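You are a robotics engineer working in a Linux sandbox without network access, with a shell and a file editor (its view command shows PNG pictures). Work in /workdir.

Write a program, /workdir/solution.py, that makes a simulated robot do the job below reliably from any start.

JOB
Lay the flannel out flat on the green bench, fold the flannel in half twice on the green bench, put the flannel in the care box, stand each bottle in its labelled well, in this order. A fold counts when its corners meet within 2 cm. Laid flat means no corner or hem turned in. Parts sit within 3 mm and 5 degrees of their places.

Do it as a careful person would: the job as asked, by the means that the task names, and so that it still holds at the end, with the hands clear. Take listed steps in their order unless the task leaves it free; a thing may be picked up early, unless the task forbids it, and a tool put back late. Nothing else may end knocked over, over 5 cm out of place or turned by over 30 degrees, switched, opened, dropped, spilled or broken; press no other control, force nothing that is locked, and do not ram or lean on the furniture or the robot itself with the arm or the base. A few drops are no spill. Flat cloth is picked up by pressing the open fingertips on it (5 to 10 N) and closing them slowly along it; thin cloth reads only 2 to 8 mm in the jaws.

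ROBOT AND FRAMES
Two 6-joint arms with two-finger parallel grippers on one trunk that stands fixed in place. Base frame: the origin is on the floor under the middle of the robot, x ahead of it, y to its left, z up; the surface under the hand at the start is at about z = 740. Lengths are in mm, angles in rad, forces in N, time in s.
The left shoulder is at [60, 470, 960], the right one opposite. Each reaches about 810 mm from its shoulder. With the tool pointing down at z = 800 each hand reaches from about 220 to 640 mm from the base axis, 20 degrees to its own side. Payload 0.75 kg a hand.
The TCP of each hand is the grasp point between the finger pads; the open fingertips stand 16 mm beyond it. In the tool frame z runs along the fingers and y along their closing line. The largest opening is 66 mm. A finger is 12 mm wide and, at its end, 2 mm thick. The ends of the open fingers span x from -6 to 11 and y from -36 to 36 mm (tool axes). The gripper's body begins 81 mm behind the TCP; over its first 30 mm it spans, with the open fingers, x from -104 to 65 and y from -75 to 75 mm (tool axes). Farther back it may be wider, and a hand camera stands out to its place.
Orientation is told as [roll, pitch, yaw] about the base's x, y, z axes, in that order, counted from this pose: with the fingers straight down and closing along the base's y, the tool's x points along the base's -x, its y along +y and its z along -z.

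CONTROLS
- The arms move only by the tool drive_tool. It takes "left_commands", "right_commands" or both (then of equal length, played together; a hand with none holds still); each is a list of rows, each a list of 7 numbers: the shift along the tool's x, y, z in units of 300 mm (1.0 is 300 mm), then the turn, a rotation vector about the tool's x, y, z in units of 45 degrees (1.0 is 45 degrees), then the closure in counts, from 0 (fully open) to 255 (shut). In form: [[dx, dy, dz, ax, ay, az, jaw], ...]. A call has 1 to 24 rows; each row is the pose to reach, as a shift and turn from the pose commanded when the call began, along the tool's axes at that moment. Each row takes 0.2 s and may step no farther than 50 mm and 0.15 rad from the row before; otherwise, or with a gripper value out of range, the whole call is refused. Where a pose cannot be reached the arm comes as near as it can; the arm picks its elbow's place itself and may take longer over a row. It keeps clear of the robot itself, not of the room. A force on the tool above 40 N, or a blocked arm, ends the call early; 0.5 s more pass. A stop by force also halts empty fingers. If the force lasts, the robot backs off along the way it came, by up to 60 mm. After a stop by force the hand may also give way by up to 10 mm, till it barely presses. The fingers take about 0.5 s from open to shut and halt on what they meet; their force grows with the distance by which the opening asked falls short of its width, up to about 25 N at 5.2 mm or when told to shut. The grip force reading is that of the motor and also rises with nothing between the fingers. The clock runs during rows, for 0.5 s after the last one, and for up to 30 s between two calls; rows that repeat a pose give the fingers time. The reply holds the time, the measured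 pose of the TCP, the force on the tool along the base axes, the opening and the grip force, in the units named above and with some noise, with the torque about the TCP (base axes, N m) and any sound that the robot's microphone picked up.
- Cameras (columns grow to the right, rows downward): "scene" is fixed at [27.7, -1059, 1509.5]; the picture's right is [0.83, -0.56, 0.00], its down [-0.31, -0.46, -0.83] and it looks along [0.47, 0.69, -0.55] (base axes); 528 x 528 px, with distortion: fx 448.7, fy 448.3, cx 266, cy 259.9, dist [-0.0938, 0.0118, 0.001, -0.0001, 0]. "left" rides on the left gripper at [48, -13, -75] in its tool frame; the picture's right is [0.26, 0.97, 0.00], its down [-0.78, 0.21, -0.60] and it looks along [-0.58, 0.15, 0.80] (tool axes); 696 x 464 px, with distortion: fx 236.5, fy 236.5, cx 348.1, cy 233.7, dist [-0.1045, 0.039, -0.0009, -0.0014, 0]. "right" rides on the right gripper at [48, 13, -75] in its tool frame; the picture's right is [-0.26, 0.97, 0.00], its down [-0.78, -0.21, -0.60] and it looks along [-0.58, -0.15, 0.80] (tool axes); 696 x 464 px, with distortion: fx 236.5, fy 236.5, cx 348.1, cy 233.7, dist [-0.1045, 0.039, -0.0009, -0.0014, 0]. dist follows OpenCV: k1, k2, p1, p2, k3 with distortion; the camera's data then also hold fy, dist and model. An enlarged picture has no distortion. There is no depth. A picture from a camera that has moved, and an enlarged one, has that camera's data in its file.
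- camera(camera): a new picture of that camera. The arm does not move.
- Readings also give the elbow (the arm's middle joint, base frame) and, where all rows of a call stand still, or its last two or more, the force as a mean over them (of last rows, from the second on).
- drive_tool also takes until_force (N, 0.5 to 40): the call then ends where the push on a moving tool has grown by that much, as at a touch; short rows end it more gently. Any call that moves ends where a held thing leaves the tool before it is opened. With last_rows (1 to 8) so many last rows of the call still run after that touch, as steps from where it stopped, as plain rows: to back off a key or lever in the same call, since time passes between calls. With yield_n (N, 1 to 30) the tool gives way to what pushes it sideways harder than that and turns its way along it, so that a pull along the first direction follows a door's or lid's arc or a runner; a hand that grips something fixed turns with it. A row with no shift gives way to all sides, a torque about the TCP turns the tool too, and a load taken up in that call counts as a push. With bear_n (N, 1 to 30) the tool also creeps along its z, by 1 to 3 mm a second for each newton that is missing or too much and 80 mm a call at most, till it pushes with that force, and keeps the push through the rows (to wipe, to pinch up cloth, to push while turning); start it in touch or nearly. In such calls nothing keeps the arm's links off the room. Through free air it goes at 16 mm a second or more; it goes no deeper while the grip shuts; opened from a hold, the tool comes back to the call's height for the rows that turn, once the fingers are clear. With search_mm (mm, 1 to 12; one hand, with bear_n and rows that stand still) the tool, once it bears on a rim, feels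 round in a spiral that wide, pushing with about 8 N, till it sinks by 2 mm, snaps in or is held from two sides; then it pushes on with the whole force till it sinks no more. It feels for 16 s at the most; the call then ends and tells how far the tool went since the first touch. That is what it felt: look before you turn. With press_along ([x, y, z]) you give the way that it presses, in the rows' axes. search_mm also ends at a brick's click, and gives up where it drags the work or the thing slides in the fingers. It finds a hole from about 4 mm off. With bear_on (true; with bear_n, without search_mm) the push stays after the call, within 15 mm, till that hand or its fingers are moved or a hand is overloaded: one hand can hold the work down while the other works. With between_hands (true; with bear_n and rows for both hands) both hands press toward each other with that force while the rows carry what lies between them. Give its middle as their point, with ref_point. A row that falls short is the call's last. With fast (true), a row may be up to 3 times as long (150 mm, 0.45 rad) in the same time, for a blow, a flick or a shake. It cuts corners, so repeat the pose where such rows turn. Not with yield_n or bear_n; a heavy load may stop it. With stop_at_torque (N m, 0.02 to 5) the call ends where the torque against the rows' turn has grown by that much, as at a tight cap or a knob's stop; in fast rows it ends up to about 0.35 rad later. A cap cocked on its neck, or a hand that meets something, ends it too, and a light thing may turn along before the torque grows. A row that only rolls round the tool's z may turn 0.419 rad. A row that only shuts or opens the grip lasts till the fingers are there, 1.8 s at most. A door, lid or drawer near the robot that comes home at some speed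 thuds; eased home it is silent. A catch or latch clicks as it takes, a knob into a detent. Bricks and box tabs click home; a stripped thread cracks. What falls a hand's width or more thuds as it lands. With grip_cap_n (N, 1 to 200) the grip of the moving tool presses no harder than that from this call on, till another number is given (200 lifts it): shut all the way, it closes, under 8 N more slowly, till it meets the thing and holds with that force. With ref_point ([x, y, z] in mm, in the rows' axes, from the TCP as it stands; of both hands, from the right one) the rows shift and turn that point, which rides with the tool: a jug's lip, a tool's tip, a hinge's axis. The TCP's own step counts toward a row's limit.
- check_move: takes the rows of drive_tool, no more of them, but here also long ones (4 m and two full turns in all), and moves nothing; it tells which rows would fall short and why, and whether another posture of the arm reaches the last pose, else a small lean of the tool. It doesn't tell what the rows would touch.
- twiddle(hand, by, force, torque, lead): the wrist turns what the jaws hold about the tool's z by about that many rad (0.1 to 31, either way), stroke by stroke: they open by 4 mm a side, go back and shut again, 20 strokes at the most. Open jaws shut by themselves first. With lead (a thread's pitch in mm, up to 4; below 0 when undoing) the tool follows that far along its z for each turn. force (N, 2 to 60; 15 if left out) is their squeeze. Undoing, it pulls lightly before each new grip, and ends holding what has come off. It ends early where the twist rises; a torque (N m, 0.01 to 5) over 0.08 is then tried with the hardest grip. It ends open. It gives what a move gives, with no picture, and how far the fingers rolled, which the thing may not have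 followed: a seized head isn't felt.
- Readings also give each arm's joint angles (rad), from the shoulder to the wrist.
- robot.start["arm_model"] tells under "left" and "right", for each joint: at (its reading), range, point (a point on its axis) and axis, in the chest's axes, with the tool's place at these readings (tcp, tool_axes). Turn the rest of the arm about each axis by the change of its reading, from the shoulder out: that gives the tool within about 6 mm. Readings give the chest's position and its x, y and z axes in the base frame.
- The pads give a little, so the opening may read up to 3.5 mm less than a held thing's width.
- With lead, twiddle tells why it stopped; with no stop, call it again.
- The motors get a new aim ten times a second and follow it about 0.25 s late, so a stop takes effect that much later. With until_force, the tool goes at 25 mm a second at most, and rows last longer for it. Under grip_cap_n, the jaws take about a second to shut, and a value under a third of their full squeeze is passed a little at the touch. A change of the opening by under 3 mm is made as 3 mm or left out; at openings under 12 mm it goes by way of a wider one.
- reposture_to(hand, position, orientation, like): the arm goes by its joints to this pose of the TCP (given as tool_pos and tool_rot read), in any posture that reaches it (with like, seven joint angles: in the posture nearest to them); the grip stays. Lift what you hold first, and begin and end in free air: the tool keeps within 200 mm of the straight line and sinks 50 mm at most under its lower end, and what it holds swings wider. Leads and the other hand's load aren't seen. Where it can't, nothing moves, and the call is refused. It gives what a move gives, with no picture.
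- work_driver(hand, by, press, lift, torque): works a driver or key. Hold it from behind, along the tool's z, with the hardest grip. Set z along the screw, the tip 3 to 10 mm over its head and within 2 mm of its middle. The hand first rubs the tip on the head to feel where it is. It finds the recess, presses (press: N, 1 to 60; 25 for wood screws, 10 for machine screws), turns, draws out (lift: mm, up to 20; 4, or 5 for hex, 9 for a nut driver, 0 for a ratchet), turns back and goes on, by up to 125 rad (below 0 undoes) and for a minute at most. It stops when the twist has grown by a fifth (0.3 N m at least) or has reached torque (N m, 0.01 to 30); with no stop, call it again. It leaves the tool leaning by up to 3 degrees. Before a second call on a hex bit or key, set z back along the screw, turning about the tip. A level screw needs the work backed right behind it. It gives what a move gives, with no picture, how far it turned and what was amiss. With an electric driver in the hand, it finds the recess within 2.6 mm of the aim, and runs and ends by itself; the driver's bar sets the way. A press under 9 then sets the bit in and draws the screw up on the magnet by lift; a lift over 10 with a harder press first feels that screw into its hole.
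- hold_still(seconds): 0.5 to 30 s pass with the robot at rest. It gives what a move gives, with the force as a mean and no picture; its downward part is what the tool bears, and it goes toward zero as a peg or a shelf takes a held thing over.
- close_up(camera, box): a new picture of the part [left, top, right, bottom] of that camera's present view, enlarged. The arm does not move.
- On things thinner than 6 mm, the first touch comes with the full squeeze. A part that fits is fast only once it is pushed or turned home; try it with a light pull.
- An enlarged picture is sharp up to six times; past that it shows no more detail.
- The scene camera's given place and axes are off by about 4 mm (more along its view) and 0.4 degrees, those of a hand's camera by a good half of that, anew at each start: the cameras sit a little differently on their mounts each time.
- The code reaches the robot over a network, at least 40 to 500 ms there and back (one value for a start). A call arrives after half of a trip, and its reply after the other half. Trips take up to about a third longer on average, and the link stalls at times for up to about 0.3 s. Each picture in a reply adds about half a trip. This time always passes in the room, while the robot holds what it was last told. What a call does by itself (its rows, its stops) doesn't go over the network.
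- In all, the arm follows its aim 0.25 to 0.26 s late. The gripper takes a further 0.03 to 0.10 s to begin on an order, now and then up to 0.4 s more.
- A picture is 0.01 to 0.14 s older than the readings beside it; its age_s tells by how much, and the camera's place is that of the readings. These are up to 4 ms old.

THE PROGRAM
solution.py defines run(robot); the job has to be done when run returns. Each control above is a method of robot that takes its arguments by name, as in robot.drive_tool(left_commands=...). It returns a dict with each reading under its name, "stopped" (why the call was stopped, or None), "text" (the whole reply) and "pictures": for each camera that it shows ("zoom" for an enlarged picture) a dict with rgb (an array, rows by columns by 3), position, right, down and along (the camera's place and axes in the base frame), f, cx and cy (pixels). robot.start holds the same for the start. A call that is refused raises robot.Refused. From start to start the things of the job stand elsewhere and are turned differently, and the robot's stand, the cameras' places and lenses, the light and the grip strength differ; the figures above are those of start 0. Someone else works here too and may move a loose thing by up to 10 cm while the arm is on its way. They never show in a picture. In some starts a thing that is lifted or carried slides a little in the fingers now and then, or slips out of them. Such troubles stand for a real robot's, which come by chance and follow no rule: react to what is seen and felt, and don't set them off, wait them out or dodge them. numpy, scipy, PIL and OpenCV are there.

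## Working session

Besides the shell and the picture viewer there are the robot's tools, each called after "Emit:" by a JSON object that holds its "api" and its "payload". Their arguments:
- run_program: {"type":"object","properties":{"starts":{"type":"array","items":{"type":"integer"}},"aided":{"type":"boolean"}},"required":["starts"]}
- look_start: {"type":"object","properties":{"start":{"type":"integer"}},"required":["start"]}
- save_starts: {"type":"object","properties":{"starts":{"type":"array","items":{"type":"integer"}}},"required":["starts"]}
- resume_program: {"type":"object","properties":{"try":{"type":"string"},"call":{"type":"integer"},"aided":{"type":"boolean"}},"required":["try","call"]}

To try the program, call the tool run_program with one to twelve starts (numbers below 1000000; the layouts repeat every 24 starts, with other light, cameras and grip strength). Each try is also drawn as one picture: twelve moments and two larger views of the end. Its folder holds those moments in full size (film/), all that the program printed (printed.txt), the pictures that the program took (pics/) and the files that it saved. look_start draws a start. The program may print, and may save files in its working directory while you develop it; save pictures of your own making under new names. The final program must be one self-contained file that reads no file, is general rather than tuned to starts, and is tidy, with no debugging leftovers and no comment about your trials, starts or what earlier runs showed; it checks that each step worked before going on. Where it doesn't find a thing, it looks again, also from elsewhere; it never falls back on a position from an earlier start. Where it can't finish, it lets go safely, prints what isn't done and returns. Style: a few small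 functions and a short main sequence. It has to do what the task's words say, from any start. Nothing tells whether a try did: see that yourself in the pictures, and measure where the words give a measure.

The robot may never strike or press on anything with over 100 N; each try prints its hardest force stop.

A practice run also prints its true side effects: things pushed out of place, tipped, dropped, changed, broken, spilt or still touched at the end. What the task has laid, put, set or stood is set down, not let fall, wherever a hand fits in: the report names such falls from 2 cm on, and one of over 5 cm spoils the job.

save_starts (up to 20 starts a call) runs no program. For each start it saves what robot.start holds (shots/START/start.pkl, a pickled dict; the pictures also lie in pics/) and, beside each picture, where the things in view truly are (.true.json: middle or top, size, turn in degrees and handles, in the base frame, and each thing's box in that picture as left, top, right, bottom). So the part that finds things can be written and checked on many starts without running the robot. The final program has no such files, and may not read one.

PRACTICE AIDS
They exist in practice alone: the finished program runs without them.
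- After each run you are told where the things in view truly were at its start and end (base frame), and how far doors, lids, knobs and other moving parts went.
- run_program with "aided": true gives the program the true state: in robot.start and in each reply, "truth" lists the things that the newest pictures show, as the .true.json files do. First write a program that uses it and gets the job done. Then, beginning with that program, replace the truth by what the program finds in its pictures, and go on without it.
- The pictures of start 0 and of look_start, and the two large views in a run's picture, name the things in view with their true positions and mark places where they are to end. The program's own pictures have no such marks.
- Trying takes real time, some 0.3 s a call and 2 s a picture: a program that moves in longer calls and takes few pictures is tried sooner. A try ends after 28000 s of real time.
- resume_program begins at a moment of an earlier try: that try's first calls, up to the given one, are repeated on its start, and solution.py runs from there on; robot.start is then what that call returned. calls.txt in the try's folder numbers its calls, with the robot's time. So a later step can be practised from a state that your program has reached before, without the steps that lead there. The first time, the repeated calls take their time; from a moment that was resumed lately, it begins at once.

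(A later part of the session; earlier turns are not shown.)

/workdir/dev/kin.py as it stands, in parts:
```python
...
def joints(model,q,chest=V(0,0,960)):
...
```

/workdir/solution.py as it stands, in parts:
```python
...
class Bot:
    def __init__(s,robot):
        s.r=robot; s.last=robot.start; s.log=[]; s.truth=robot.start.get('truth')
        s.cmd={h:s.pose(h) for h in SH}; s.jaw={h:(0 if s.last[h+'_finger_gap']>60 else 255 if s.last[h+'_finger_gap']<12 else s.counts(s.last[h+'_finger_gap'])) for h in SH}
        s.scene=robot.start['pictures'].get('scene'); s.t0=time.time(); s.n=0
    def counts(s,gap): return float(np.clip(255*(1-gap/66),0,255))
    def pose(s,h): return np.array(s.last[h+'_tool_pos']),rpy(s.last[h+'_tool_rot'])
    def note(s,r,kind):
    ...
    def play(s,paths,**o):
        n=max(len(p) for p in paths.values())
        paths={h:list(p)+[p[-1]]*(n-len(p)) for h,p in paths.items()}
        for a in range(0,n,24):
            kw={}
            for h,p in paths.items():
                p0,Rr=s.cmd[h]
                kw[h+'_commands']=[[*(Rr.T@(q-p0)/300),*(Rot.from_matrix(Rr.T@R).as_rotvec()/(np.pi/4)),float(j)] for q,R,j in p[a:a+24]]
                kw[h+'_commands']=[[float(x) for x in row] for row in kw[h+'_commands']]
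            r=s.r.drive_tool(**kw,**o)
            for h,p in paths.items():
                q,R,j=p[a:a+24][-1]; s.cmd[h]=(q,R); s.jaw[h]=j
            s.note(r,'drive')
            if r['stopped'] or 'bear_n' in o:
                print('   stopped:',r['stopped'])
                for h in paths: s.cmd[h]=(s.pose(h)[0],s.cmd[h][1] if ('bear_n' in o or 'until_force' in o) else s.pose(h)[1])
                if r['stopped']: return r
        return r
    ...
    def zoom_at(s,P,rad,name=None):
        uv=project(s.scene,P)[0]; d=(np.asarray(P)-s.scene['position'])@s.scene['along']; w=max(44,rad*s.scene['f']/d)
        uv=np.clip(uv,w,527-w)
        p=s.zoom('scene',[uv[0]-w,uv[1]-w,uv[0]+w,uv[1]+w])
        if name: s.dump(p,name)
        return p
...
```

View /workdir/dev/m0.png

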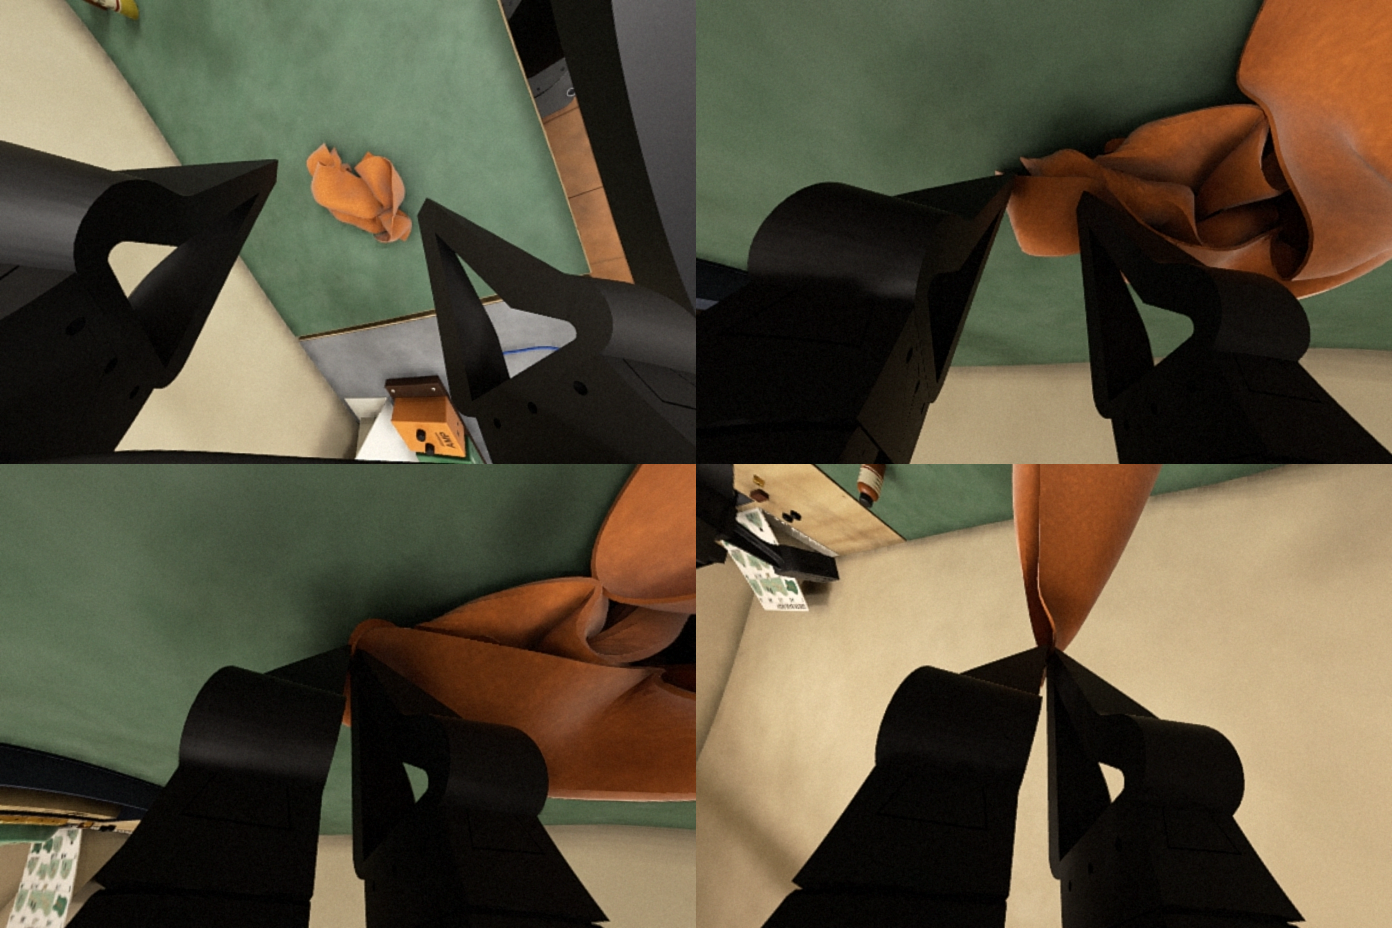

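```bash
mkdir -p /workdir/src; cd /workdir; cat > src/core.py <<'E'
"""Lay the flannel flat, fold it twice, put it in the care box and stand the bottles in their wells."""
import copy
import math

import cv2
import numpy as np
from scipy.optimize import least_squares
from scipy.spatial.transform import Rotation

# The robot (mm, rad).
HANDS = ("left", "right")
SIDE = {"left": 1, "right": -1}
SHOULDER = {hand: np.array([60.0, 470.0 * SIDE[hand], 960.0]) for hand in HANDS}
UPPER_ARM, FOREARM, HAND_LENGTH, TIP, OPEN = 305.9, 300.0, 199.7, 16.0, 66.0
WRIST_REACH = 585.0
FINGERS_DOWN = np.diag([-1.0, 1.0, -1.0])
UP = np.array([0.0, 0.0, 1.0])

# The things (mm); places on the box count from the middle of its compartment.
TOP = 740.0
BENCH_HALF = np.array([297.0, 547.0])
BENCH_COLOUR = np.array([85.0, 115.0, 85.0])
BOX_CORNERS = np.array([[108.0, 109, 0], [-108, 109, 0], [-108, -161, 0], [108, -161, 0]])
BOX_HEIGHT = 32.0


class Trouble(Exception):
    """A step has not worked."""


# ---------------------------------------------------------------- geometry

def vec(*parts):
    return np.array(parts, float)


def norm(v):
    return np.linalg.norm(v, axis=-1)


def unit(v):
    return v / np.maximum(norm(v), 1e-9)[..., None]


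def at_height(point, height):
    return vec(point[0], point[1], TOP + height)


def turn(rotvec):
    return Rotation.from_rotvec(rotvec).as_matrix()


def turn_between(old, new):
    return Rotation.from_matrix(new @ old.T).as_rotvec()


def bearing(v):
    return math.atan2(v[1], v[0])


def toward(angle):
    return vec(math.cos(angle), math.sin(angle), 0)


def facing(yaw, tilt=0.0):
    """Tool axes with the fingers leaning by tilt toward yaw; they close along a level line."""
    return turn(UP * yaw) @ turn(vec(0, -tilt, 0)) @ FINGERS_DOWN


def reaches(hand, tip, axes):
    return norm(tip - (HAND_LENGTH + TIP) * axes[:, 2] - SHOULDER[hand]) <= WRIST_REACH


def reaching(hand, tip, spin=0.0, tilt=0.0):
    """A pose with the fingertips at tip, leaning no more than the arm's length asks for."""
    yaw = bearing(tip - SHOULDER[hand]) + spin
    while not reaches(hand, tip, facing(yaw, tilt)) and tilt < 1.5:
        tilt += 0.02
    return tip, facing(yaw, tilt)


def joint_lines(hand, tcp, axes):
    """Direction of, and a point on, each joint's axis with the tool at this pose."""
    shoulder, wrist = SHOULDER[hand], tcp - HAND_LENGTH * axes[:, 2]
    ahead = toward(bearing(wrist - shoulder))
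    across = np.cross(UP, ahead)
    span = min(norm(wrist - shoulder), UPPER_ARM + FOREARM - 1)
    rise = math.atan2((wrist - shoulder)[2], (wrist - shoulder) @ ahead)
    rise += math.acos((UPPER_ARM ** 2 + span ** 2 - FOREARM ** 2) / (2 * UPPER_ARM * span))
    elbow = shoulder + UPPER_ARM * (ahead * math.cos(rise) + UP * math.sin(rise))
    forearm = unit(wrist - elbow)
    bend = unit(np.cross(forearm, axes[:, 2]))
    bend *= 1 if bend @ across >= 0 else -1
    return (np.array([UP, across, across, forearm, bend, axes[:, 2]]),
            np.array([shoulder, shoulder, elbow, wrist, wrist, wrist]))


def true_pose(lines, tcp, axes, error):
    """Where the tool is, given its read pose and the offsets of the joints (0-5) and stand (6-11)."""
    directions, points = lines
    turns = turn(np.vstack([error[9:12], directions * error[:6, None]]))
    for rotation, point in zip(turns[::-1], [*points[::-1], points[0]]):
        tcp, axes = point + rotation @ (tcp - point), rotation @ axes
    return tcp + error[6:9], axes


# ---------------------------------------------------------------- pictures

class View:
    """A picture, with its colours scaled to the bench's green, and its camera."""

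    def __init__(self, picture, gain):
        self.position = vec(*picture["position"])
        self.axes = np.array([picture["right"], picture["down"], picture["along"]], float)
        self.focal = vec(picture["f"], picture.get("fy", picture["f"]))
        self.centre = vec(picture["cx"], picture["cy"])
        self.dist = vec(*picture.get("dist", [0] * 5))
        rgb = cv2.GaussianBlur(picture["rgb"].astype(np.float32), (0, 0), 0.7)
        green = (rgb[..., 1] > 1.08 * np.maximum(rgb[..., 0], rgb[..., 2])) & (rgb[..., 1] > 35)
        self.gain = BENCH_COLOUR / np.median(rgb[green], 0) if green.mean() > 0.03 else gain
        self.rgb = rgb * self.gain.astype(np.float32)

    def moved(self, rotation, position):
        view = copy.copy(self)
        view.axes, view.position = self.axes @ rotation.T, position
        return view

    def project(self, points):
        local = (points - self.position) @ self.axes.T
        depth = np.maximum(local[..., 2], 1e-3)
        x, y = local[..., 0] / depth, local[..., 1] / depth
        k1, k2, p1, p2, k3 = self.dist
        r2 = np.minimum(x * x + y * y, 6)
        radial = 1 + r2 * (k1 + r2 * (k2 + r2 * k3))
        bent = np.stack([x * radial + 2 * p1 * x * y + p2 * (r2 + 2 * x * x),
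                         y * radial + 2 * p2 * x * y + p1 * (r2 + 2 * y * y)], -1)
        return np.clip(self.centre + self.focal * bent, -1e4, 1e4)

    def rays(self, pixels):
        bent = ((pixels - self.centre) / self.focal).reshape(-1, 1, 2)
        flat = cv2.undistortPointsIter(bent, np.eye(3), self.dist, None, None, (3, 30, 1e-7))
        return unit(np.c_[flat[:, 0], np.ones(len(flat))] @ self.axes)

    def colours(self, pixels):
        """Colours at a 2-D array of pixels; black outside the picture."""
        return cv2.remap(self.rgb, pixels.astype(np.float32), None, cv2.INTER_LINEAR)

    def from_above(self, points):
        return self.colours(self.project(points))


def is_green(rgb):
    return (rgb[..., 1] > 1.15 * np.maximum(rgb[..., 0], rgb[..., 2])) & (rgb[..., 1] > 22)


def is_blue(rgb):
    return (rgb[..., 2] > 1.12 * rgb[..., 0]) & (rgb[..., 2] > 0.95 * rgb[..., 1]) & (rgb[..., 2] > 12)


def is_warm(rgb):
    return (rgb[..., 0] > 0.92 * rgb[..., 1]) & (rgb[..., 1] > 30)


def grid(middle, half, step, height=0.0):
    """Points of a level plane, as rows along x and columns along y."""
    xs, ys = (np.arange(-h, h + step / 2, step) for h in np.broadcast_to(half, 2))
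    return np.stack(np.meshgrid(middle[0] + xs, middle[1] + ys, [TOP + height], indexing="ij"), -1)[:, :, 0]


# ---------------------------------------------------------------- the robot

class Rig:
    """The robot and what is known of its errors. A pose is the fingertips' place and the tool's axes."""

    def __init__(self, robot):
        self.robot, self.reading = robot, robot.start
        self.gap = {hand: OPEN if robot.start[hand + "_finger_gap"] > 12 else 0.0 for hand in HANDS}
        self.error = {"left": np.zeros(18), "right": np.zeros(18), "scene": np.zeros(6)}
        self.gain = {camera: np.ones(3) for camera in self.error}
        self.scene = self.picture("scene")
        self.bench = self.box = None

    def read(self, hand):
        axes = Rotation.from_euler("xyz", self.reading[hand + "_tool_rot"]).as_matrix() @ FINGERS_DOWN
        return vec(*self.reading[hand + "_tool_pos"]), axes

    def corrected(self, hand, tcp, axes):
        tcp, axes = true_pose(joint_lines(hand, tcp, axes), tcp, axes, self.error[hand])
        return tcp + TIP * axes[:, 2], axes

    def pose(self, hand):
        return self.corrected(hand, *self.read(hand))

    def tip(self, hand):
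        return self.pose(hand)[0]

    def as_read(self, hand, tip, axes):
        """The reading at which the fingertips truly have this pose."""
        tcp, read_axes = tip - TIP * axes[:, 2], axes
        for _ in range(3):
            got_tip, got_axes = self.corrected(hand, tcp, read_axes)
            tcp, read_axes = tcp + tip - got_tip, axes @ got_axes.T @ read_axes
        return tcp, read_axes

    def drive(self, shifts, **options):
        """One call. shifts: for each hand, rows of (shift, turn, gap) in the base's axes."""
        commands = {}
        for hand, rows in shifts.items():
            axes = self.read(hand)[1]
            commands[hand + "_commands"] = [
                np.r_[shift @ axes / 300, rotvec @ axes / (math.pi / 4), 255 * (1 - gap / OPEN)].tolist()
                for shift, rotvec, gap in rows]
            self.gap[hand] = rows[-1][2]
        try:
            self.reading = self.robot.drive_tool(**commands, **options)
        except self.robot.Refused as refusal:
            raise Trouble(f"a move was refused: {refusal}") from None
        if self.reading["stopped"] and "until_force" not in options:
            raise Trouble(self.reading["stopped"])
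        return self.reading["stopped"]

    def move(self, paths, step=42.0, **options):
        """Takes each hand through its list of poses, the hands keeping in step."""
        poses = {hand: [self.read(hand)] for hand in paths}
        for k in range(max(map(len, paths.values()))):
            legs = {}
            for hand, path in paths.items():
                (tcp, axes), goal = poses[hand][-1], self.as_read(hand, *path[min(k, len(path) - 1)])
                legs[hand] = tcp, axes, goal[0] - tcp, turn_between(axes, goal[1])
            count = max(math.ceil(max(norm(leg[2]) / step, norm(leg[3]) / 0.12, 1)) for leg in legs.values())
            for hand, (tcp, axes, shift, rotvec) in legs.items():
                poses[hand] += [(tcp + shift * f, turn(rotvec * f) @ axes) for f in np.arange(1, count + 1) / count]
        total = len(poses[hand]) - 1
        for first in range(0, total, 24):
            shifts = {}
            for hand, path in poses.items():
                tcp, axes = path[first]
                shifts[hand] = [(p - tcp, turn_between(axes, a), self.gap[hand]) for p, a in path[first + 1:first + 25]]
            if self.drive(shifts, **options):
                return True
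        return False

    def settle(self, goals, within=1.5):
        """Brings the hands to these poses, making up for the sag and friction of the joints."""
        for _ in range(4):
            off = {hand: [goal] for hand, goal in goals.items()
                   if norm(goal[0] - self.tip(hand)) > within or norm(turn_between(self.pose(hand)[1], goal[1])) > 0.02}
            if not off:
                break
            self.move(off)

    def grip(self, hands, gap):
        self.drive({hand: [(np.zeros(3), np.zeros(3), gap)] * 2 for hand in hands})

    def picture(self, camera, box=None):
        if box is None:
            picture = self.robot.camera(camera=camera)["pictures"][camera]
        else:
            picture = self.robot.close_up(camera=camera, box=[int(b) for b in box])["pictures"]["zoom"]
        view = View(picture, self.gain[camera])
        view.camera, self.gain[camera] = camera, view.gain
        if camera in HANDS:
            view.tool = self.read(camera)
            view.lines = joint_lines(camera, *view.tool)
        return view

    def look(self, camera, box=None):
        return placed(self.picture(camera, box), self.error[camera])

    def enlarged(self, point, radius):
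        """The scene camera's picture of a ball, without corrections."""
        half = np.clip(radius * self.scene.focal[0] / norm(point - self.scene.position), 44, 260)
        middle = np.clip(self.scene.project(point), half, np.array(self.scene.rgb.shape[1::-1]) - 1 - half)
        return self.picture("scene", [*(middle - half), *(middle + half)])

    def look_at(self, point, radius):
        return placed(self.enlarged(point, radius), self.error["scene"])


def placed(view, error):
    """The view with its camera where it truly is; a hand's error ends with that of its camera's mount."""
    if view.camera == "scene":
        return view.moved(turn(error[:3]), view.position + error[3:6])
    tcp, axes = view.tool
    true_tcp, true_axes = true_pose(view.lines, tcp, axes, error)
    return view.moved(true_axes @ turn(error[15:18]) @ axes.T,
                      true_tcp + true_axes @ ((view.position - tcp) @ axes + error[12:15]))


# ---------------------------------------------------------------- the bench, the box and the calibration

def on_box(box, points):
    """Base-frame places of points given on the box, whose place is (x, y, yaw)."""
    return at_height(box, 0) + points @ turn(UP * box[2]).T


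def borders(bench, box, eye):
    """Points along the borders of the green as seen from eye, the way to the green, and which are the box's."""
    points, normals, of_box = [], [], []
    signs = np.array([[1, 1], [1, -1], [-1, -1], [-1, 1]])
    for corners, boxed in ((np.c_[bench + signs * BENCH_HALF, [TOP] * 4], False), (on_box(box, BOX_CORNERS), True)):
        for a, b in zip(corners, np.roll(corners, -1, 0)):
            normal = unit(np.cross(b - a, UP))
            line = a + np.outer(np.linspace(0.05, 0.95, 16 if boxed else 36), b - a)
            points.append(line + UP * BOX_HEIGHT * (boxed and (eye - a) @ normal < 0))
            normals += [normal] * len(line)
            of_box += [boxed] * len(line)
    return np.vstack(points), np.array(normals), np.array(of_box)


def find_borders(view, points, normals, of_box, window):
    """Looks across each expected border for the step into green: its pixel, its normal, whether it shows."""
    pixels = view.project(points)
    along = unit(view.project(points + np.cross(normals, UP)) - pixels)
    across = np.c_[along[:, 1], -along[:, 0]]
    across *= np.sign(((view.project(points + normals) - pixels) * across).sum(1))[:, None]
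    steps = np.arange(-window - 3, window + 3.1, 0.5)
    rgb = view.colours(pixels[:, None] + across[:, None] * steps[:, None])
    greenness = np.maximum(rgb[..., 1] - np.maximum(rgb[..., 0], rgb[..., 2]), -12)
    slope = greenness[:, 7:-5] - greenness[:, 5:-7]
    other = np.where(of_box[:, None], is_blue(rgb), is_warm(rgb))
    likely = is_green(rgb)[:, 11:-1] & (other[:, 1:-11] | other[:, 3:-9])
    slope_at = slope * cv2.dilate(likely.astype(np.uint8), np.ones((1, 7)))
    best = np.clip(slope_at.argmax(1), 1, slope.shape[1] - 2)
    before, peak, after = (slope[np.arange(len(best)), best + k] for k in (-1, 0, 1))
    fraction = np.clip(0.5 * (before - after) / (before - 2 * peak + after - 1e-6), -1, 1)
    shows = (slope_at.max(1) > 4) & (best == slope_at.argmax(1)) & ((points - view.position) @ view.axes[2] > 30)
    shows &= (pixels > 8).all(1) & (pixels < np.array(view.rgb.shape[1::-1]) - 8).all(1)
    return pixels + across * (steps[best + 6] + 0.5 * fraction)[:, None], across, shows


def fit_borders(views, model, guess, spread, windows):
    """Finds the values at which model(view, values) = (placed view, border points...) fits the pictures."""
    values = guess
    for window in windows:
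        seen = []
        for view in views:
            camera, outline = model(view, values)
            seen.append(find_borders(camera, *outline, window))

        def misfit(trial):
            parts = []
            for view, (pixels, across, shows) in zip(views, seen):
                camera, outline = model(view, trial)
                parts.append(((camera.project(outline[0][shows]) - pixels[shows]) * across[shows]).sum(1))
            return np.concatenate([*parts, (trial - guess) / spread * max(window / 4, 2)])

        fit = least_squares(misfit, values, x_scale=spread, loss="soft_l1", f_scale=window / 6, max_nfev=6)
        values = fit.x
    rest = np.abs(fit.fun[:-len(guess)])
    return values, np.median(rest) if len(rest) > 25 else np.inf


def best_place(points, score, size):
    """The middle of the rectangle of this size (in cells) that holds the greatest score."""
    total = cv2.boxFilter(score.astype(np.float32), -1, (size[1], size[0]), borderType=cv2.BORDER_CONSTANT)
    return points[np.unravel_index(total.argmax(), total.shape)], total.max()


def rough_box(view, bench):
    points = grid(bench, BENCH_HALF, 4, BOX_HEIGHT / 2)
    rgb = view.from_above(points)
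    place, share = best_place(points, 1.0 * (is_blue(rgb) & (rgb[..., 2] > 1.25 * rgb[..., 0])) - is_green(rgb), (54, 54))
    if share < 0.15:
        raise Trouble("the care box is not to be seen")
    return vec(place[0], place[1], 0)


def find_bench(rig):
    """Finds the bench and the box, and with them where the scene camera truly is."""
    view = rig.picture("scene")
    points = grid(vec(550, 0), (500, 1000), 4)
    rgb = view.from_above(points)
    place, share = best_place(points, 1.0 * is_green(rgb) - (is_warm(rgb) & (rgb[..., 1] > 70)), (148, 273))
    if share < 0.25:
        raise Trouble("the green bench is not to be seen")
    views = [rig.enlarged(place + vec(0, y, 0), 400) for y in (-290, 290)]

    def model(view, values):
        return placed(view, values), borders(values[6:8], values[8:], view.position)

    guess = np.r_[np.zeros(6), place[:2], rough_box(view, place)]
    spread = vec(*[0.007] * 3, *[4] * 3, *[30] * 4, 0.1)
    values, rest = fit_borders(views, model, guess, spread, (20, 12, 6, 4, 3))
    if rest > 0.8:
        raise Trouble("the borders of the bench do not fit the picture")
    rig.error["scene"], rig.bench, rig.box = values[:6], values[6:8], values[8:]


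def parked(rig, hand):
    """A drawn-back pose in which the arm hides least of the bench from the scene camera."""
    eye = rig.scene.position
    sights = unit(grid(vec(480, -70), (220, 450), 55).reshape(-1, 3) - eye)
    poses = [(SHOULDER[hand] + 250 * toward(-SIDE[hand] * yaw) + vec(0, 0, 60), facing(-SIDE[hand] * yaw, 0.2))
             for yaw in (0.0, 0.5, -0.5, 1.0, -1.0, -1.4)]

    def hidden(pose):
        wrist = joint_lines(hand, *pose)[1][3]
        parts = np.linspace(wrist, pose[0], 4) - eye
        return (norm(np.cross(sights[:, None], parts)).min(1) < 110).sum()

    return min(poses, key=hidden)


def park(rig, hands=HANDS):
    """Lifts the hands clear of the things on the bench and draws them back."""
    paths = {}
    for hand in hands:
        tip, axes = rig.pose(hand)
        paths[hand] = [(tip + max(TOP + 150 - tip[2], 0) * unit(UP - 0.5 * axes[:, 2]), axes), parked(rig, hand)]
    rig.move(paths)


def calibrate(rig, hand):
    """Shows the hand's camera the bench from several postures and works out the arm's errors."""
    views = []
    for yaw, reach, height, tilt, spin in ((0.1, 300, 330, 0.1, 0.0), (0.2, 400, 240, 0.0, 1.4),
                                           (0.55, 420, 170, 0.1, 0.9), (0.8, 620, 210, 0.65, 0.0),
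                                           (0.8, 430, 190, 0.1, -0.7), (0.5, 380, 280, 0.0, -1.4),
                                           (0.3, 560, 200, 0.5, -0.3), (0.7, 270, 340, 0.7, 0.0)):
        tip = at_height(SHOULDER[hand] + reach * toward(-SIDE[hand] * yaw), height)
        rig.move({hand: [reaching(hand, tip, -SIDE[hand] * spin, tilt)]})
        rig.grip([hand], OPEN)
        views.append(rig.picture(hand))
    park(rig, [hand])
    outlines = {id(view): borders(rig.bench, rig.box, view.position) for view in views}
    spread = np.repeat([0.04, 0.05, 6, 0.005, 2.5, 0.005], 3)
    rig.error[hand], rest = fit_borders(views, lambda view, values: (placed(view, values), outlines[id(view)]),
                                        np.zeros(18), spread, (30, 18, 10, 6, 4, 3))
    if rest > 0.8:
        raise Trouble(f"the {hand} hand's pictures do not fit the bench")
E
cat > src/dbg.py <<'E'


# ================= development aids
import pickle, time, traceback
np.set_printoptions(precision=1, suppress=True, linewidth=220)
class Spy:
    def __init__(s, robot):
        s.r=robot; s.start=robot.start; s.Refused=robot.Refused; s.n=0; s.truth={}; s.t0=time.time(); s.clock=0; s.log=[]; s.note(robot.start)
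    def note(s, r):
        s.last=r
        s.fresh={}
        for t in r.get('truth') or []:
            s.truth.setdefault(t['name'],{}).update(t)
        if 'clock' in r: s.clock=r['clock']
    def __getattr__(s, name):
        f=getattr(s.r,name)
        def call(**k):
            r=f(**k); s.n+=1; s.note(r)
            if r.get('stopped') and 'until_force' not in k: print(f'[{s.n}] STOP', r['stopped'])
            return r
        return call
SPY=None
def say(*a): print(f'[{SPY.n} t={SPY.clock:.0f} r={time.time()-SPY.t0:.0f}]',*a,flush=True)
def dump(view,name):
    im=view.rgb if hasattr(view,'rgb') else view
    cv2.imwrite(f'v{SPY.n:03d}_{name}.jpg',np.clip(im,0,255).astype(np.uint8)[...,::-1],[1,92])
def keep(name,*things):
    def small(t):
        if isinstance(t,View):
            t=copy.copy(t); t.rgb=np.clip(t.rgb,0,255).astype(np.uint8); return dict(t.__dict__)
        if isinstance(t,(list,tuple)): return [small(u) for u in t]
        return t
    pickle.dump([small(things),copy.deepcopy(SPY.truth)],open(f'k{SPY.n:03d}_{name}.pkl','wb'))
def own(): return np.array(SPY.truth['flannel']['own_corners'])
def snap(rig,name,point=None,radius=260):
    v=rig.look_at(vec(*SPY.truth['flannel']['centre']) if point is None else point,radius); dump(v,name)
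    t=SPY.truth.get('flannel')
    if t: say(name,np.array(t['own_corners']).astype(int).tolist(),'open',t['lies_open'],'top',t['top_z'])
    return v
_fit=fit_borders
def fit_borders(views,*a,**k):
    t=time.time(); v,rest=_fit(views,*a,**k)
    if views[0].camera=='scene': say('fit scene',v[-5:],'rest %.2f'%rest)
    else: say('fit',views[0].camera,np.degrees(v[:6]),v[6:9],np.degrees(v[9:12]),v[12:15],np.degrees(v[15:18]),'rest %.2f'%rest,'%.0fs'%(time.time()-t))
    return v,rest
def begin(robot):
    global SPY
    SPY=Spy(robot); return Rig(SPY)
def cal_text(rig): return 'CAL='+repr(dict(error={k:np.round(v,5).tolist() for k,v in rig.error.items()},bench=np.round(rig.bench,2).tolist(),box=np.round(rig.box,4).tolist()))
def cal_load(rig,c):
    rig.error={k:np.array(v) for k,v in c['error'].items()}; rig.bench=np.array(c['bench']); rig.box=np.array(c['box'])
E
cat > dev/e4.py <<'E'
def run(robot):
    rig=begin(robot)
    park(rig); find_bench(rig)
    say('true box',SPY.truth['care box']['top'])
    for h in HANDS: calibrate(rig,h)
    print(cal_text(rig))
    box=vec(*SPY.truth['care box']['top']); off=at_height(rig.box,4)-box
    # check: pictures near working poses, free 6-dof correction
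    for h,pts in (('left',[(330,150,110,0),(590,170,110,0),(430,-70,130,0)]),('right',[(330,150,110,0),(590,-100,140,0),(box[0],box[1]-130,140,0.7),(700,-400,170,0)])):
        for x,y,z,t in pts:
            rig.move({h:[reaching(h,vec(x,y,TOP+200),0,t),reaching(h,vec(x,y,TOP+z),0,t)]}); rig.grip([h],OPEN)
            v=rig.look(h); o=borders(rig.bench,rig.box,v.position); px,ac,ok=find_borders(v,*o,8)
            r=((v.project(o[0])-px)*ac).sum(1)[ok]; d=norm(o[0][ok]-v.position)
            say(h,(x,y),'err',rig.tip(h)-vec(x,y,TOP+z),'n',ok.sum(),'px %.2f'%np.median(np.abs(r)),'mm %.1f'%np.median(np.abs(r)*d/236))
            keep('chk',v,rig.pose(h))
        park(rig,[h])
    dump(rig.look('scene'),'end')
E
cat > b.sh <<'E'
#!/bin/bash
cd /workdir; cat src/core.py $(for f in "${@:1:$#-1}"; do echo src/$f.py; done) src/dbg.py dev/${@: -1}.py > solution.py; python3 -m py_compile solution.py
E
chmod +x b.sh; ./b.sh e4
```

```text
(no output)
```

Emit:
{"api": "run_program", "payload": {"starts": [0,4,8,9,14,18], "aided": true}}

```text
start 0: the program ran to its end; ended at 106 s after 79 calls; force stops 0; side effects: none; picture: runs/007_start0/film.png
truly, at the start (base frame, mm): flannel middle [448.0, 121.0, 763.0], its own corners [[504.0, 111.0, 741.0], [465.0, 24.0, 741.0], [409.0, 71.0, 741.0], [458.0, 191.0, 766.0]], 17% lying open; green bench top [498.0, -180.0, 740.0], turned -90.0 degrees; care box top [368.0, -444.0, 744.0], turned -90.0 degrees; polish bottle middle [713.0, -410.0, 791.0], turned 87.0 degrees; oil bottle middle [665.0, -357.0, 785.0], turned 58.0 degrees; care box middle [368.0, -470.0, 756.0], turned -90.0 degrees
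truly, at the end (base frame, mm): flannel middle [448.0, 121.0, 763.0], its own corners [[504.0, 111.0, 741.0], [465.0, 24.0, 741.0], [409.0, 71.0, 741.0], [458.0, 191.0, 766.0]], 17% lying open; green bench top [498.0, -180.0, 740.0], turned -90.0 degrees; care box top [368.0, -444.0, 744.0], turned -90.0 degrees; polish bottle middle [713.0, -410.0, 791.0], turned 87.0 degrees; oil bottle middle [665.0, -357.0, 785.0], turned 58.0 degrees; blue plug middle [416.0, 490.0, 747.0], turned -90.0 degrees; blue plug middle [416.0, 610.0, 747.0], turned -90.0 degrees; white plug middle [410.0, 659.0, 746.0], turned -90.0 degrees; care box middle [368.0, -470.0, 756.0], turned -90.0 degrees
[5 t=3 r=5] fit scene [ 497.4 -181.7  367.4 -445.2    0. ] rest 0.17
[5 t=3 r=5] true box [368.0, -444.0, 744.0]
[30 t=35 r=28] fit left [ 0.7  0.2 -0.2 -2.4  0.4 -1.5] [-0.9  1.1  1.2] [-0.1  0.   0. ] [ 0.3 -0.1 -2.9] [ 0.  -0.1 -0. ] rest 0.27 0s
[55 t=67 r=54] fit right [-0.3  0.7 -0.   0.7 -0.5 -0.5] [-2.6 -1.1 -0.5] [ 0.  -0.8 -0. ] [-0.2  3.4  3.2] [-0.1 -0.1 -0. ] rest 0.15 0s
CAL={'error': {'left': [0.01268, 0.00284, -0.00345, -0.04151, 0.00734, -0.02596, -0.92399, 1.08722, 1.16092, -0.00109, 0.00015, 0.00012, 0.32809, -0.07898, -2.85907, 0.00068, -0.0009, -0.00011], 'right': [-0.00448, 0.01182, -0.00062, 0.01241, -0.00919, -0.00941, -2.59398, -1.14866, -0.50654, 0.00011, -0.0131, -6e-05, -0.21932, 3.3995, 3.16958, -0.00107, -0.00109, -0.0002], 'scene': [-0.00491, -0.00047, 0.00056, 0.17726, 0.21123, 0.88406]}, 'bench': [497.44, -181.66], 'box': [367.3623, -445.2375, 0.0012]}
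[58 t=72 r=57] left (330, 150) err [ 1.6  2.9 -1.4] n 67 px 0.62 mm 1.3
[61 t=76 r=61] left (590, 170) err [-1.3  2.8 -2.7] n 25 px 0.91 mm 1.2
[64 t=80 r=64] left (430, -70) err [-1.7  0.2 -0.7] n 43 px 0.37 mm 0.9
[68 t=88 r=70] right (330, 150) err [ 1.2 -1.2 -1.6] n 36 px 0.47 mm 0.7
[71 t=92 r=74] right (590, -100) err [-1.9  1.4 -1.7] n 24 px 0.36 mm 0.5
[74 t=97 r=78] right (np.float64(368.0), np.float64(-574.0)) err [4.5 1.3 1.7] n 62 px 0.43 mm 0.7
[77 t=101 r=81] right (700, -400) err [-3.7 -4.1 -7.4] n 26 px 1.17 mm 1.7

start 4: the program ran to its end; ended at 113 s after 80 calls; force stops 0; side effects: none; picture: runs/007_start4/film.png
truly, at the start (base frame, mm): flannel middle [460.0, 199.0, 765.0], its own corners [[501.0, 184.0, 741.0], [438.0, 103.0, 741.0], [414.0, 166.0, 742.0], [473.0, 348.0, 742.0]], 24% lying open; green bench top [498.0, -80.0, 740.0], turned -90.0 degrees; care box top [368.0, -344.0, 744.0], turned -90.0 degrees; polish bottle middle [630.0, -526.0, 791.0], turned 46.0 degrees; oil bottle middle [573.0, -292.0, 785.0], turned -140.0 degrees; care box middle [368.0, -370.0, 756.0], turned -90.0 degrees
truly, at the end (base frame, mm): flannel middle [460.0, 199.0, 765.0], its own corners [[501.0, 184.0, 741.0], [438.0, 103.0, 741.0], [414.0, 166.0, 742.0], [473.0, 348.0, 742.0]], 24% lying open; green bench top [498.0, -80.0, 740.0], turned -90.0 degrees; care box top [368.0, -344.0, 744.0], turned -90.0 degrees; polish bottle middle [630.0, -526.0, 791.0], turned 46.0 degrees; oil bottle middle [573.0, -292.0, 785.0], turned -140.0 degrees; blue plug middle [416.0, 590.0, 747.0], turned -90.0 degrees; blue lead middle [299.0, 650.0, 743.0]; blue plug middle [416.0, 710.0, 747.0], turned -90.0 degrees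; white plug middle [409.0, 759.0, 746.0], turned -90.0 degrees
[5 t=4 r=6] fit scene [ 535.9  -87.5  399.4 -350.9    0. ] rest 0.24
[5 t=4 r=6] true box [368.0, -344.0, 744.0]
[30 t=36 r=29] fit left [-1.3 -0.1  0.7  3.3  1.7 -2.3] [42.9 -8.6  0.8] [ 0.1 -0.5 -0. ] [ 0.  -0.4 -1. ] [-0.1  0.  -0. ] rest 0.39 0s
[55 t=72 r=59] fit right [-0.2  0.3  0.9  0.9 -1.2  0.2] [29.4 -8.3 -1.3] [ 0.  -1.4 -0. ] [ 1.1 -0.6  0.3] [-0.2 -0.2  0. ] rest 0.44 0s
CAL={'error': {'left': [-0.02242, -0.00261, 0.01167, 0.05703, 0.02992, -0.04059, 42.85495, -8.56358, 0.80436, 0.00163, -0.0093, -0.00014, 0.03559, -0.35047, -1.04717, -0.00158, 0.00023, -7e-05], 'right': [-0.00401, 0.00513, 0.01492, 0.01575, -0.02086, 0.00408, 29.4211, -8.25955, -1.27476, 0.00032, -0.02397, -5e-05, 1.09179, -0.55633, 0.30679, -0.00409, -0.00262, 0.00014], 'scene': [-0.00892, -0.02152, -0.00644, -0.2704, 0.24342, 2.49094]}, 'bench': [535.88, -87.53], 'box': [399.384, -350.8864, 0.0033]}
[58 t=76 r=63] left (330, 150) err [1.8 5.2 7.3] n 66 px 0.63 mm 1.9
[61 t=80 r=67] left (590, 170) err [ -1.1   2.7 -11.8] n 19 px 0.41 mm 0.6
[64 t=84 r=70] left (430, -70) err [-3.9  0.4  2.7] n 59 px 0.64 mm 1.2
[69 t=95 r=77] right (330, 150) err [  6.5 -11.2 -10.9] n 39 px 0.60 mm 1.4
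[72 t=100 r=81] right (590, -100) err [-1.3 -1.6 -5.1] n 20 px 0.40 mm 0.7
[75 t=104 r=84] right (np.float64(368.0), np.float64(-474.0)) err [2.7 1.9 0.3] n 82 px 1.15 mm 2.1
[78 t=108 r=87] right (700, -400) err [-3.2 -0.6 -6.2] n 29 px 0.99 mm 1.4

start 8: the program ran to its end; ended at 119 s after 79 calls; force stops 0; side effects: none; picture: runs/007_start8/film.png
truly, at the start (base frame, mm): flannel middle [387.0, 231.0, 759.0], its own corners [[428.0, 244.0, 741.0], [416.0, 144.0, 756.0], [347.0, 180.0, 741.0], [316.0, 356.0, 741.0]], 24% lying open; green bench top [498.0, -80.0, 740.0], turned -90.0 degrees; care box top [368.0, -344.0, 744.0], turned -90.0 degrees; polish bottle middle [633.0, -211.0, 791.0], turned -65.0 degrees; oil bottle middle [541.0, -353.0, 785.0], turned -165.0 degrees; care box middle [368.0, -370.0, 756.0], turned -90.0 degrees
truly, at the end (base frame, mm): flannel middle [387.0, 231.0, 759.0], its own corners [[428.0, 244.0, 741.0], [416.0, 144.0, 756.0], [347.0, 180.0, 741.0], [316.0, 356.0, 741.0]], 24% lying open; green bench top [498.0, -80.0, 740.0], turned -90.0 degrees; care box top [368.0, -344.0, 744.0], turned -90.0 degrees; polish bottle middle [633.0, -211.0, 791.0], turned -65.0 degrees; oil bottle middle [541.0, -353.0, 785.0], turned -165.0 degrees; care box middle [368.0, -370.0, 756.0], turned -90.0 degrees; blue plug middle [416.0, 590.0, 747.0], turned -90.0 degrees; blue lead middle [299.0, 650.0, 743.0]; blue plug middle [416.0, 710.0, 747.0], turned -90.0 degrees; white plug middle [410.0, 759.0, 746.0], turned -90.0 degrees
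[5 t=3 r=6] fit scene [ 504.5  -86.9  373.6 -350.9   -0. ] rest 0.14
[5 t=3 r=6] true box [368.0, -344.0, 744.0]
[30 t=40 r=32] fit left [-0.3 -0.   0.5  0.9  1.3 -0.1] [ 9.7 -7.7  1.4] [-0.  -0.3 -0. ] [0.1 0.7 1. ] [ 0. -0. -0.] rest 0.29 0s
[55 t=76 r=61] fit right [-1.   0.2  0.5  3.5  0.5  1.6] [  9.1 -10.2   3.6] [ 0.3 -0.4 -0. ] [-0.9  1.3  2.2] [-0.1 -0.1 -0. ] rest 0.28 0s
CAL={'error': {'left': [-0.00446, -0.00048, 0.00881, 0.01534, 0.0221, -0.0009, 9.66661, -7.67218, 1.40522, -3e-05, -0.00465, -6e-05, 0.1011, 0.74748, 1.04521, 0.00062, -0.00051, -0.00011], 'right': [-0.01697, 0.00436, 0.00947, 0.06154, 0.00958, 0.02823, 9.13134, -10.18895, 3.56475, 0.0044, -0.00742, -0.00013, -0.88506, 1.28133, 2.2397, -0.00255, -0.00127, -2e-05], 'scene': [0.0006, -0.01024, 0.00481, -0.25173, -0.24846, 4.68862]}, 'bench': [504.49, -86.87], 'box': [373.624, -350.8827, -0.0]}
[58 t=81 r=64] left (330, 150) err [ 5.4 -0.2  2.5] n 53 px 0.41 mm 1.0
[61 t=85 r=68] left (590, 170) err [-5.   3.5 -5.9] n 21 px 0.47 mm 0.7
[64 t=90 r=71] left (430, -70) err [ 2.3  3.8 -3.9] n 54 px 0.25 mm 0.5
[68 t=100 r=78] right (330, 150) err [ 2.  -6.4 -6.7] n 40 px 0.27 mm 0.5
[71 t=105 r=82] right (590, -100) err [ 0.2  2.6 -6.4] n 19 px 0.29 mm 0.5
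[74 t=110 r=86] right (np.float64(368.0), np.float64(-474.0)) err [5.4 2.8 3.6] n 74 px 1.56 mm 2.2
[77 t=115 r=90] right (700, -400) err [-3.9 -4.4 -6.6] n 28 px 0.30 mm 0.4

start 9: the program ran to its end; ended at 103 s after 79 calls; force stops 0; side effects: none; picture: runs/007_start9/film.png
truly, at the start (base frame, mm): flannel middle [495.0, 362.0, 763.0], its own corners [[532.0, 371.0, 741.0], [522.0, 273.0, 741.0], [460.0, 315.0, 741.0], [452.0, 494.0, 742.0]], 25% lying open; green bench top [598.0, 20.0, 740.0], turned -90.0 degrees; care box top [468.0, -244.0, 744.0], turned -90.0 degrees; polish bottle middle [709.0, -231.0, 791.0], turned 159.0 degrees; oil bottle middle [734.0, -336.0, 785.0], turned 10.0 degrees; saddle middle [508.0, -780.0, 747.0], turned -95.0 degrees; height wheel middle [463.0, -845.0, 744.0], turned -90.0 degrees; saddle middle [558.0, -780.0, 747.0], turned -91.0 degrees; tailpiece middle [573.0, -835.0, 747.0], turned -92.0 degrees; saddle middle [608.0, -780.0, 747.0], turned -87.0 degrees; bridge bar middle [573.0, -895.0, 745.0], turned -88.0 degrees; saddle middle [658.0, -780.0, 747.0], turned -83.0 degrees
truly, at the end (base frame, mm): flannel middle [495.0, 362.0, 763.0], its own corners [[532.0, 371.0, 741.0], [522.0, 273.0, 741.0], [460.0, 315.0, 741.0], [452.0, 494.0, 742.0]], 25% lying open; green bench top [598.0, 20.0, 740.0], turned -90.0 degrees; care box top [468.0, -244.0, 744.0], turned -90.0 degrees; polish bottle middle [709.0, -231.0, 791.0], turned 159.0 degrees; oil bottle middle [734.0, -336.0, 785.0], turned 10.0 degrees; blue lead middle [399.0, 750.0, 743.0]; care box middle [468.0, -270.0, 756.0], turned -90.0 degrees; blue plug middle [516.0, 690.0, 747.0], turned -90.0 degrees
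[5 t=4 r=5] fit scene [ 596.2   16.6  467.4 -247.3    0. ] rest 0.13
[5 t=4 r=5] true box [468.0, -244.0, 744.0]
[30 t=36 r=29] fit left [-1.2  0.2  1.1  4.3 -0.4 -0.5] [ 0.8 -8.   3.9] [ 0.3 -0.5 -0. ] [ 3.5  2.  -2.2] [ 0.3 -0.1 -0. ] rest 0.29 0s
[55 t=65 r=55] fit right [ 0.1 -0.1  0.2 -0.5 -0.1 -0.7] [-1.1 -3.2  3.5] [0.1 0.1 0. ] [ 1.8  1.5 -2.4] [-0.2 -0.1 -0. ] rest 0.26 0s
CAL={'error': {'left': [-0.02174, 0.00407, 0.01894, 0.07497, -0.00637, -0.00862, 0.79605, -8.03769, 3.9483, 0.00589, -0.00924, -0.00014, 3.48122, 2.01672, -2.18183, 0.00448, -0.00185, -0.00024], 'right': [0.00174, -0.00182, 0.00273, -0.00798, -0.00225, -0.01239, -1.11156, -3.18179, 3.50026, 0.00141, 0.00152, 3e-05, 1.76057, 1.53433, -2.44027, -0.00356, -0.00151, -0.00017], 'scene': [-0.00269, 0.0022, 0.00182, 0.16332, 0.17143, 1.7593]}, 'bench': [596.19, 16.58], 'box': [467.4267, -247.2537, 0.0003]}
[58 t=71 r=60] left (330, 150) err [ 5.7  7.4 -4. ] n 67 px 0.38 mm 1.0
[61 t=75 r=64] left (590, 170) err [-3.9  0.5 -6. ] n 19 px 0.54 mm 1.1
[64 t=79 r=67] left (430, -70) err [-0.4 -0.6  0.5] n 73 px 0.28 mm 0.6
[68 t=89 r=74] right (330, 150) err [ 2.4 -4.1 -0.9] n 36 px 0.25 mm 0.7
[71 t=93 r=77] right (590, -100) err [-2.6 -0.9 -8.5] n 31 px 0.28 mm 0.7
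[74 t=96 r=80] right (np.float64(468.0), np.float64(-374.0)) err [4.5 5.5 4.2] n 64 px 0.32 mm 0.4
[77 t=100 r=83] right (700, -400) err [-2.6 -0.  -8.5] n 23 px 0.33 mm 0.4

start 14: the program ran to its end; ended at 134 s after 79 calls; force stops 0; side effects: none; picture: runs/007_start14/film.png
truly, at the start (base frame, mm): flannel middle [449.0, 288.0, 760.0], its own corners [[500.0, 277.0, 741.0], [446.0, 199.0, 741.0], [367.0, 279.0, 749.0], [436.0, 430.0, 741.0]], 23% lying open; green bench top [548.0, 20.0, 740.0], turned -90.0 degrees; care box top [418.0, -244.0, 744.0], turned -90.0 degrees; polish bottle middle [581.0, -433.0, 791.0], turned -155.0 degrees; oil bottle middle [648.0, -292.0, 785.0], turned 88.0 degrees; saddle middle [458.0, -780.0, 747.0], turned -95.0 degrees; height wheel middle [413.0, -845.0, 744.0], turned -90.0 degrees; saddle middle [508.0, -780.0, 747.0], turned -91.0 degrees; tailpiece middle [523.0, -835.0, 747.0], turned -92.0 degrees; saddle middle [558.0, -780.0, 747.0], turned -87.0 degrees; bridge bar middle [523.0, -895.0, 745.0], turned -88.0 degrees; saddle middle [608.0, -780.0, 747.0], turned -83.0 degrees
truly, at the end (base frame, mm): flannel middle [449.0, 288.0, 760.0], its own corners [[500.0, 277.0, 741.0], [446.0, 199.0, 741.0], [367.0, 279.0, 749.0], [436.0, 430.0, 741.0]], 23% lying open; green bench top [548.0, 20.0, 740.0], turned -90.0 degrees; care box top [418.0, -244.0, 744.0], turned -90.0 degrees; polish bottle middle [581.0, -433.0, 791.0], turned -155.0 degrees; oil bottle middle [648.0, -292.0, 785.0], turned 88.0 degrees; care box middle [418.0, -270.0, 756.0], turned -90.0 degrees; blue lead middle [349.0, 750.0, 743.0]; blue plug middle [466.0, 690.0, 747.0], turned -90.0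 degrees; saddle middle [458.0, -780.0, 747.0], turned -95.0 degrees
[5 t=5 r=6] fit scene [ 541.7   21.4  414.5 -242.6    0. ] rest 0.16
[5 t=5 r=6] true box [418.0, -244.0, 744.0]
[30 t=49 r=37] fit left [ 1.5  0.6  0.9 -4.3 -0.3 -0. ] [-2.6  4.4  6.3] [-0.3 -0.7  0. ] [0.4 0.3 3.9] [-0.1 -0.1 -0. ] rest 0.25 0s
[55 t=87 r=68] fit right [-0.7  0.1 -0.1  2.9  0.6 -0.7] [-0.1 -4.1  3.7] [ 0.2  0.1 -0. ] [-2.3 -0.2  5.7] [-0.2 -0.3 -0. ] rest 0.27 0s
CAL={'error': {'left': [0.02552, 0.00975, 0.01628, -0.07509, -0.00535, -0.00033, -2.62479, 4.40726, 6.34728, -0.00495, -0.01212, 0.00014, 0.41618, 0.32063, 3.86756, -0.0023, -0.00208, -7e-05], 'right': [-0.01241, 0.00157, -0.00198, 0.051, 0.01085, -0.01293, -0.09721, -4.11108, 3.71555, 0.00339, 0.00187, -0.00012, -2.26018, -0.18098, 5.70797, -0.00339, -0.00481, -0.00014], 'scene': [0.0096, -0.00064, -0.01021, 0.25231, -0.20802, 1.84126]}, 'bench': [541.73, 21.44], 'box': [414.5163, -242.6292, 0.0047]}
[58 t=94 r=73] left (330, 150) err [ 1.6  6.6 -4.5] n 70 px 0.48 mm 1.2
[61 t=99 r=77] left (590, 170) err [-1.2 -0.1 -4.6] n 20 px 0.22 mm 0.5
[64 t=104 r=81] left (430, -70) err [-0.7  1.  -1.6] n 64 px 0.53 mm 1.0
[68 t=115 r=90] right (330, 150) err [ 5.4 -4.1 -9.2] n 43 px 0.30 mm 0.7
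[71 t=120 r=94] right (590, -100) err [-0.6 -0.9 -1. ] n 21 px 0.21 mm 0.4
[74 t=125 r=98] right (np.float64(418.0), np.float64(-374.0)) err [1.2 1.3 3.8] n 64 px 1.47 mm 2.0
[77 t=130 r=100] right (700, -400) err [-2.   3.7 -7.8] n 28 px 0.74 mm 1.0

start 18: the program ran to its end; ended at 94 s after 79 calls; force stops 0; side effects: none; picture: runs/007_start18/film.png
truly, at the start (base frame, mm): flannel middle [461.0, 294.0, 762.0], its own corners [[525.0, 290.0, 741.0], [500.0, 189.0, 743.0], [392.0, 263.0, 745.0], [476.0, 431.0, 741.0]], 25% lying open; green bench top [598.0, 20.0, 740.0], turned -90.0 degrees; care box top [468.0, -244.0, 744.0], turned -90.0 degrees; polish bottle middle [680.0, -195.0, 791.0], turned -58.0 degrees; oil bottle middle [502.0, -76.0, 785.0], turned -84.0 degrees; saddle middle [508.0, -780.0, 747.0], turned -95.0 degrees; saddle middle [558.0, -780.0, 747.0], turned -91.0 degrees; tailpiece middle [573.0, -835.0, 747.0], turned -92.0 degrees; saddle middle [608.0, -780.0, 747.0], turned -87.0 degrees; bridge bar middle [573.0, -895.0, 745.0], turned -88.0 degrees; saddle middle [658.0, -780.0, 747.0], turned -83.0 degrees; wooden thumb rest middle [678.0, -865.0, 748.0], turned -90.0 degrees
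truly, at the end (base frame, mm): flannel middle [461.0, 294.0, 762.0], its own corners [[525.0, 290.0, 741.0], [500.0, 189.0, 743.0], [392.0, 263.0, 745.0], [476.0, 431.0, 741.0]], 25% lying open; green bench top [598.0, 20.0, 740.0], turned -90.0 degrees; care box top [468.0, -244.0, 744.0], turned -90.0 degrees; polish bottle middle [680.0, -195.0, 791.0], turned -58.0 degrees; oil bottle middle [502.0, -76.0, 785.0], turned -84.0 degrees; care box middle [468.0, -270.0, 756.0], turned -90.0 degrees; blue lead middle [399.0, 750.0, 743.0]; blue plug middle [516.0, 690.0, 747.0], turned -90.0 degrees
[5 t=3 r=5] fit scene [ 602.9   26.7  473.5 -237.4   -0. ] rest 0.11
[5 t=3 r=5] true box [468.0, -244.0, 744.0]
[30 t=32 r=27] fit left [-0.5 -0.4  0.4  1.1  1.7  3.8] [11.5  7.4 -1.1] [ 0.   0.2 -0. ] [-3.   1.3  0.6] [0. 0. 0.] rest 0.26 0s
[55 t=60 r=53] fit right [-0.  -0.1 -0.1  0.2 -0.4  1.4] [3.4 6.3 0.7] [ 0.1  0.1 -0. ] [ 1.5  0.1 -2. ] [0.1 0.  0. ] rest 0.33 0s
CAL={'error': {'left': [-0.00942, -0.00691, 0.0078, 0.01928, 0.02938, 0.067, 11.46414, 7.38988, -1.14303, 0.00027, 0.00354, -0.00011, -2.99623, 1.2885, 0.63835, 0.00079, 0.00043, 4e-05], 'right': [-0.00018, -0.0022, -0.00106, 0.00388, -0.0065, 0.02381, 3.35744, 6.27228, 0.74779, 0.00153, 0.00095, -0.0, 1.48169, 0.10055, -1.97396, 0.00147, 0.00017, 0.00012], 'scene': [-0.00626, -0.00048, 0.00536, 0.18933, 0.20978, 1.67398]}, 'bench': [602.93, 26.69], 'box': [473.4544, -237.3789, -0.0014]}
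[58 t=65 r=57] left (330, 150) err [4.5 0.2 1.6] n 72 px 0.49 mm 1.5
[61 t=68 r=60] left (590, 170) err [-0.8  4.2 -6.9] n 18 px 0.80 mm 1.6
[64 t=72 r=63] left (430, -70) err [-1.5  2.  -3.4] n 73 px 0.32 mm 0.6
[68 t=80 r=69] right (330, 150) err [-0.5  0.4  1.2] n 45 px 0.33 mm 0.8
[71 t=84 r=72] right (590, -100) err [-0.3 -0.5 -6.2] n 37 px 0.44 mm 1.1
[74 t=88 r=75] right (np.float64(468.0), np.float64(-374.0)) err [2.3 2.3 3.3] n 72 px 0.48 mm 0.8
[77 t=91 r=78] right (700, -400) err [-4.1  2.8 -7.8] n 23 px 0.38 mm 0.6
```

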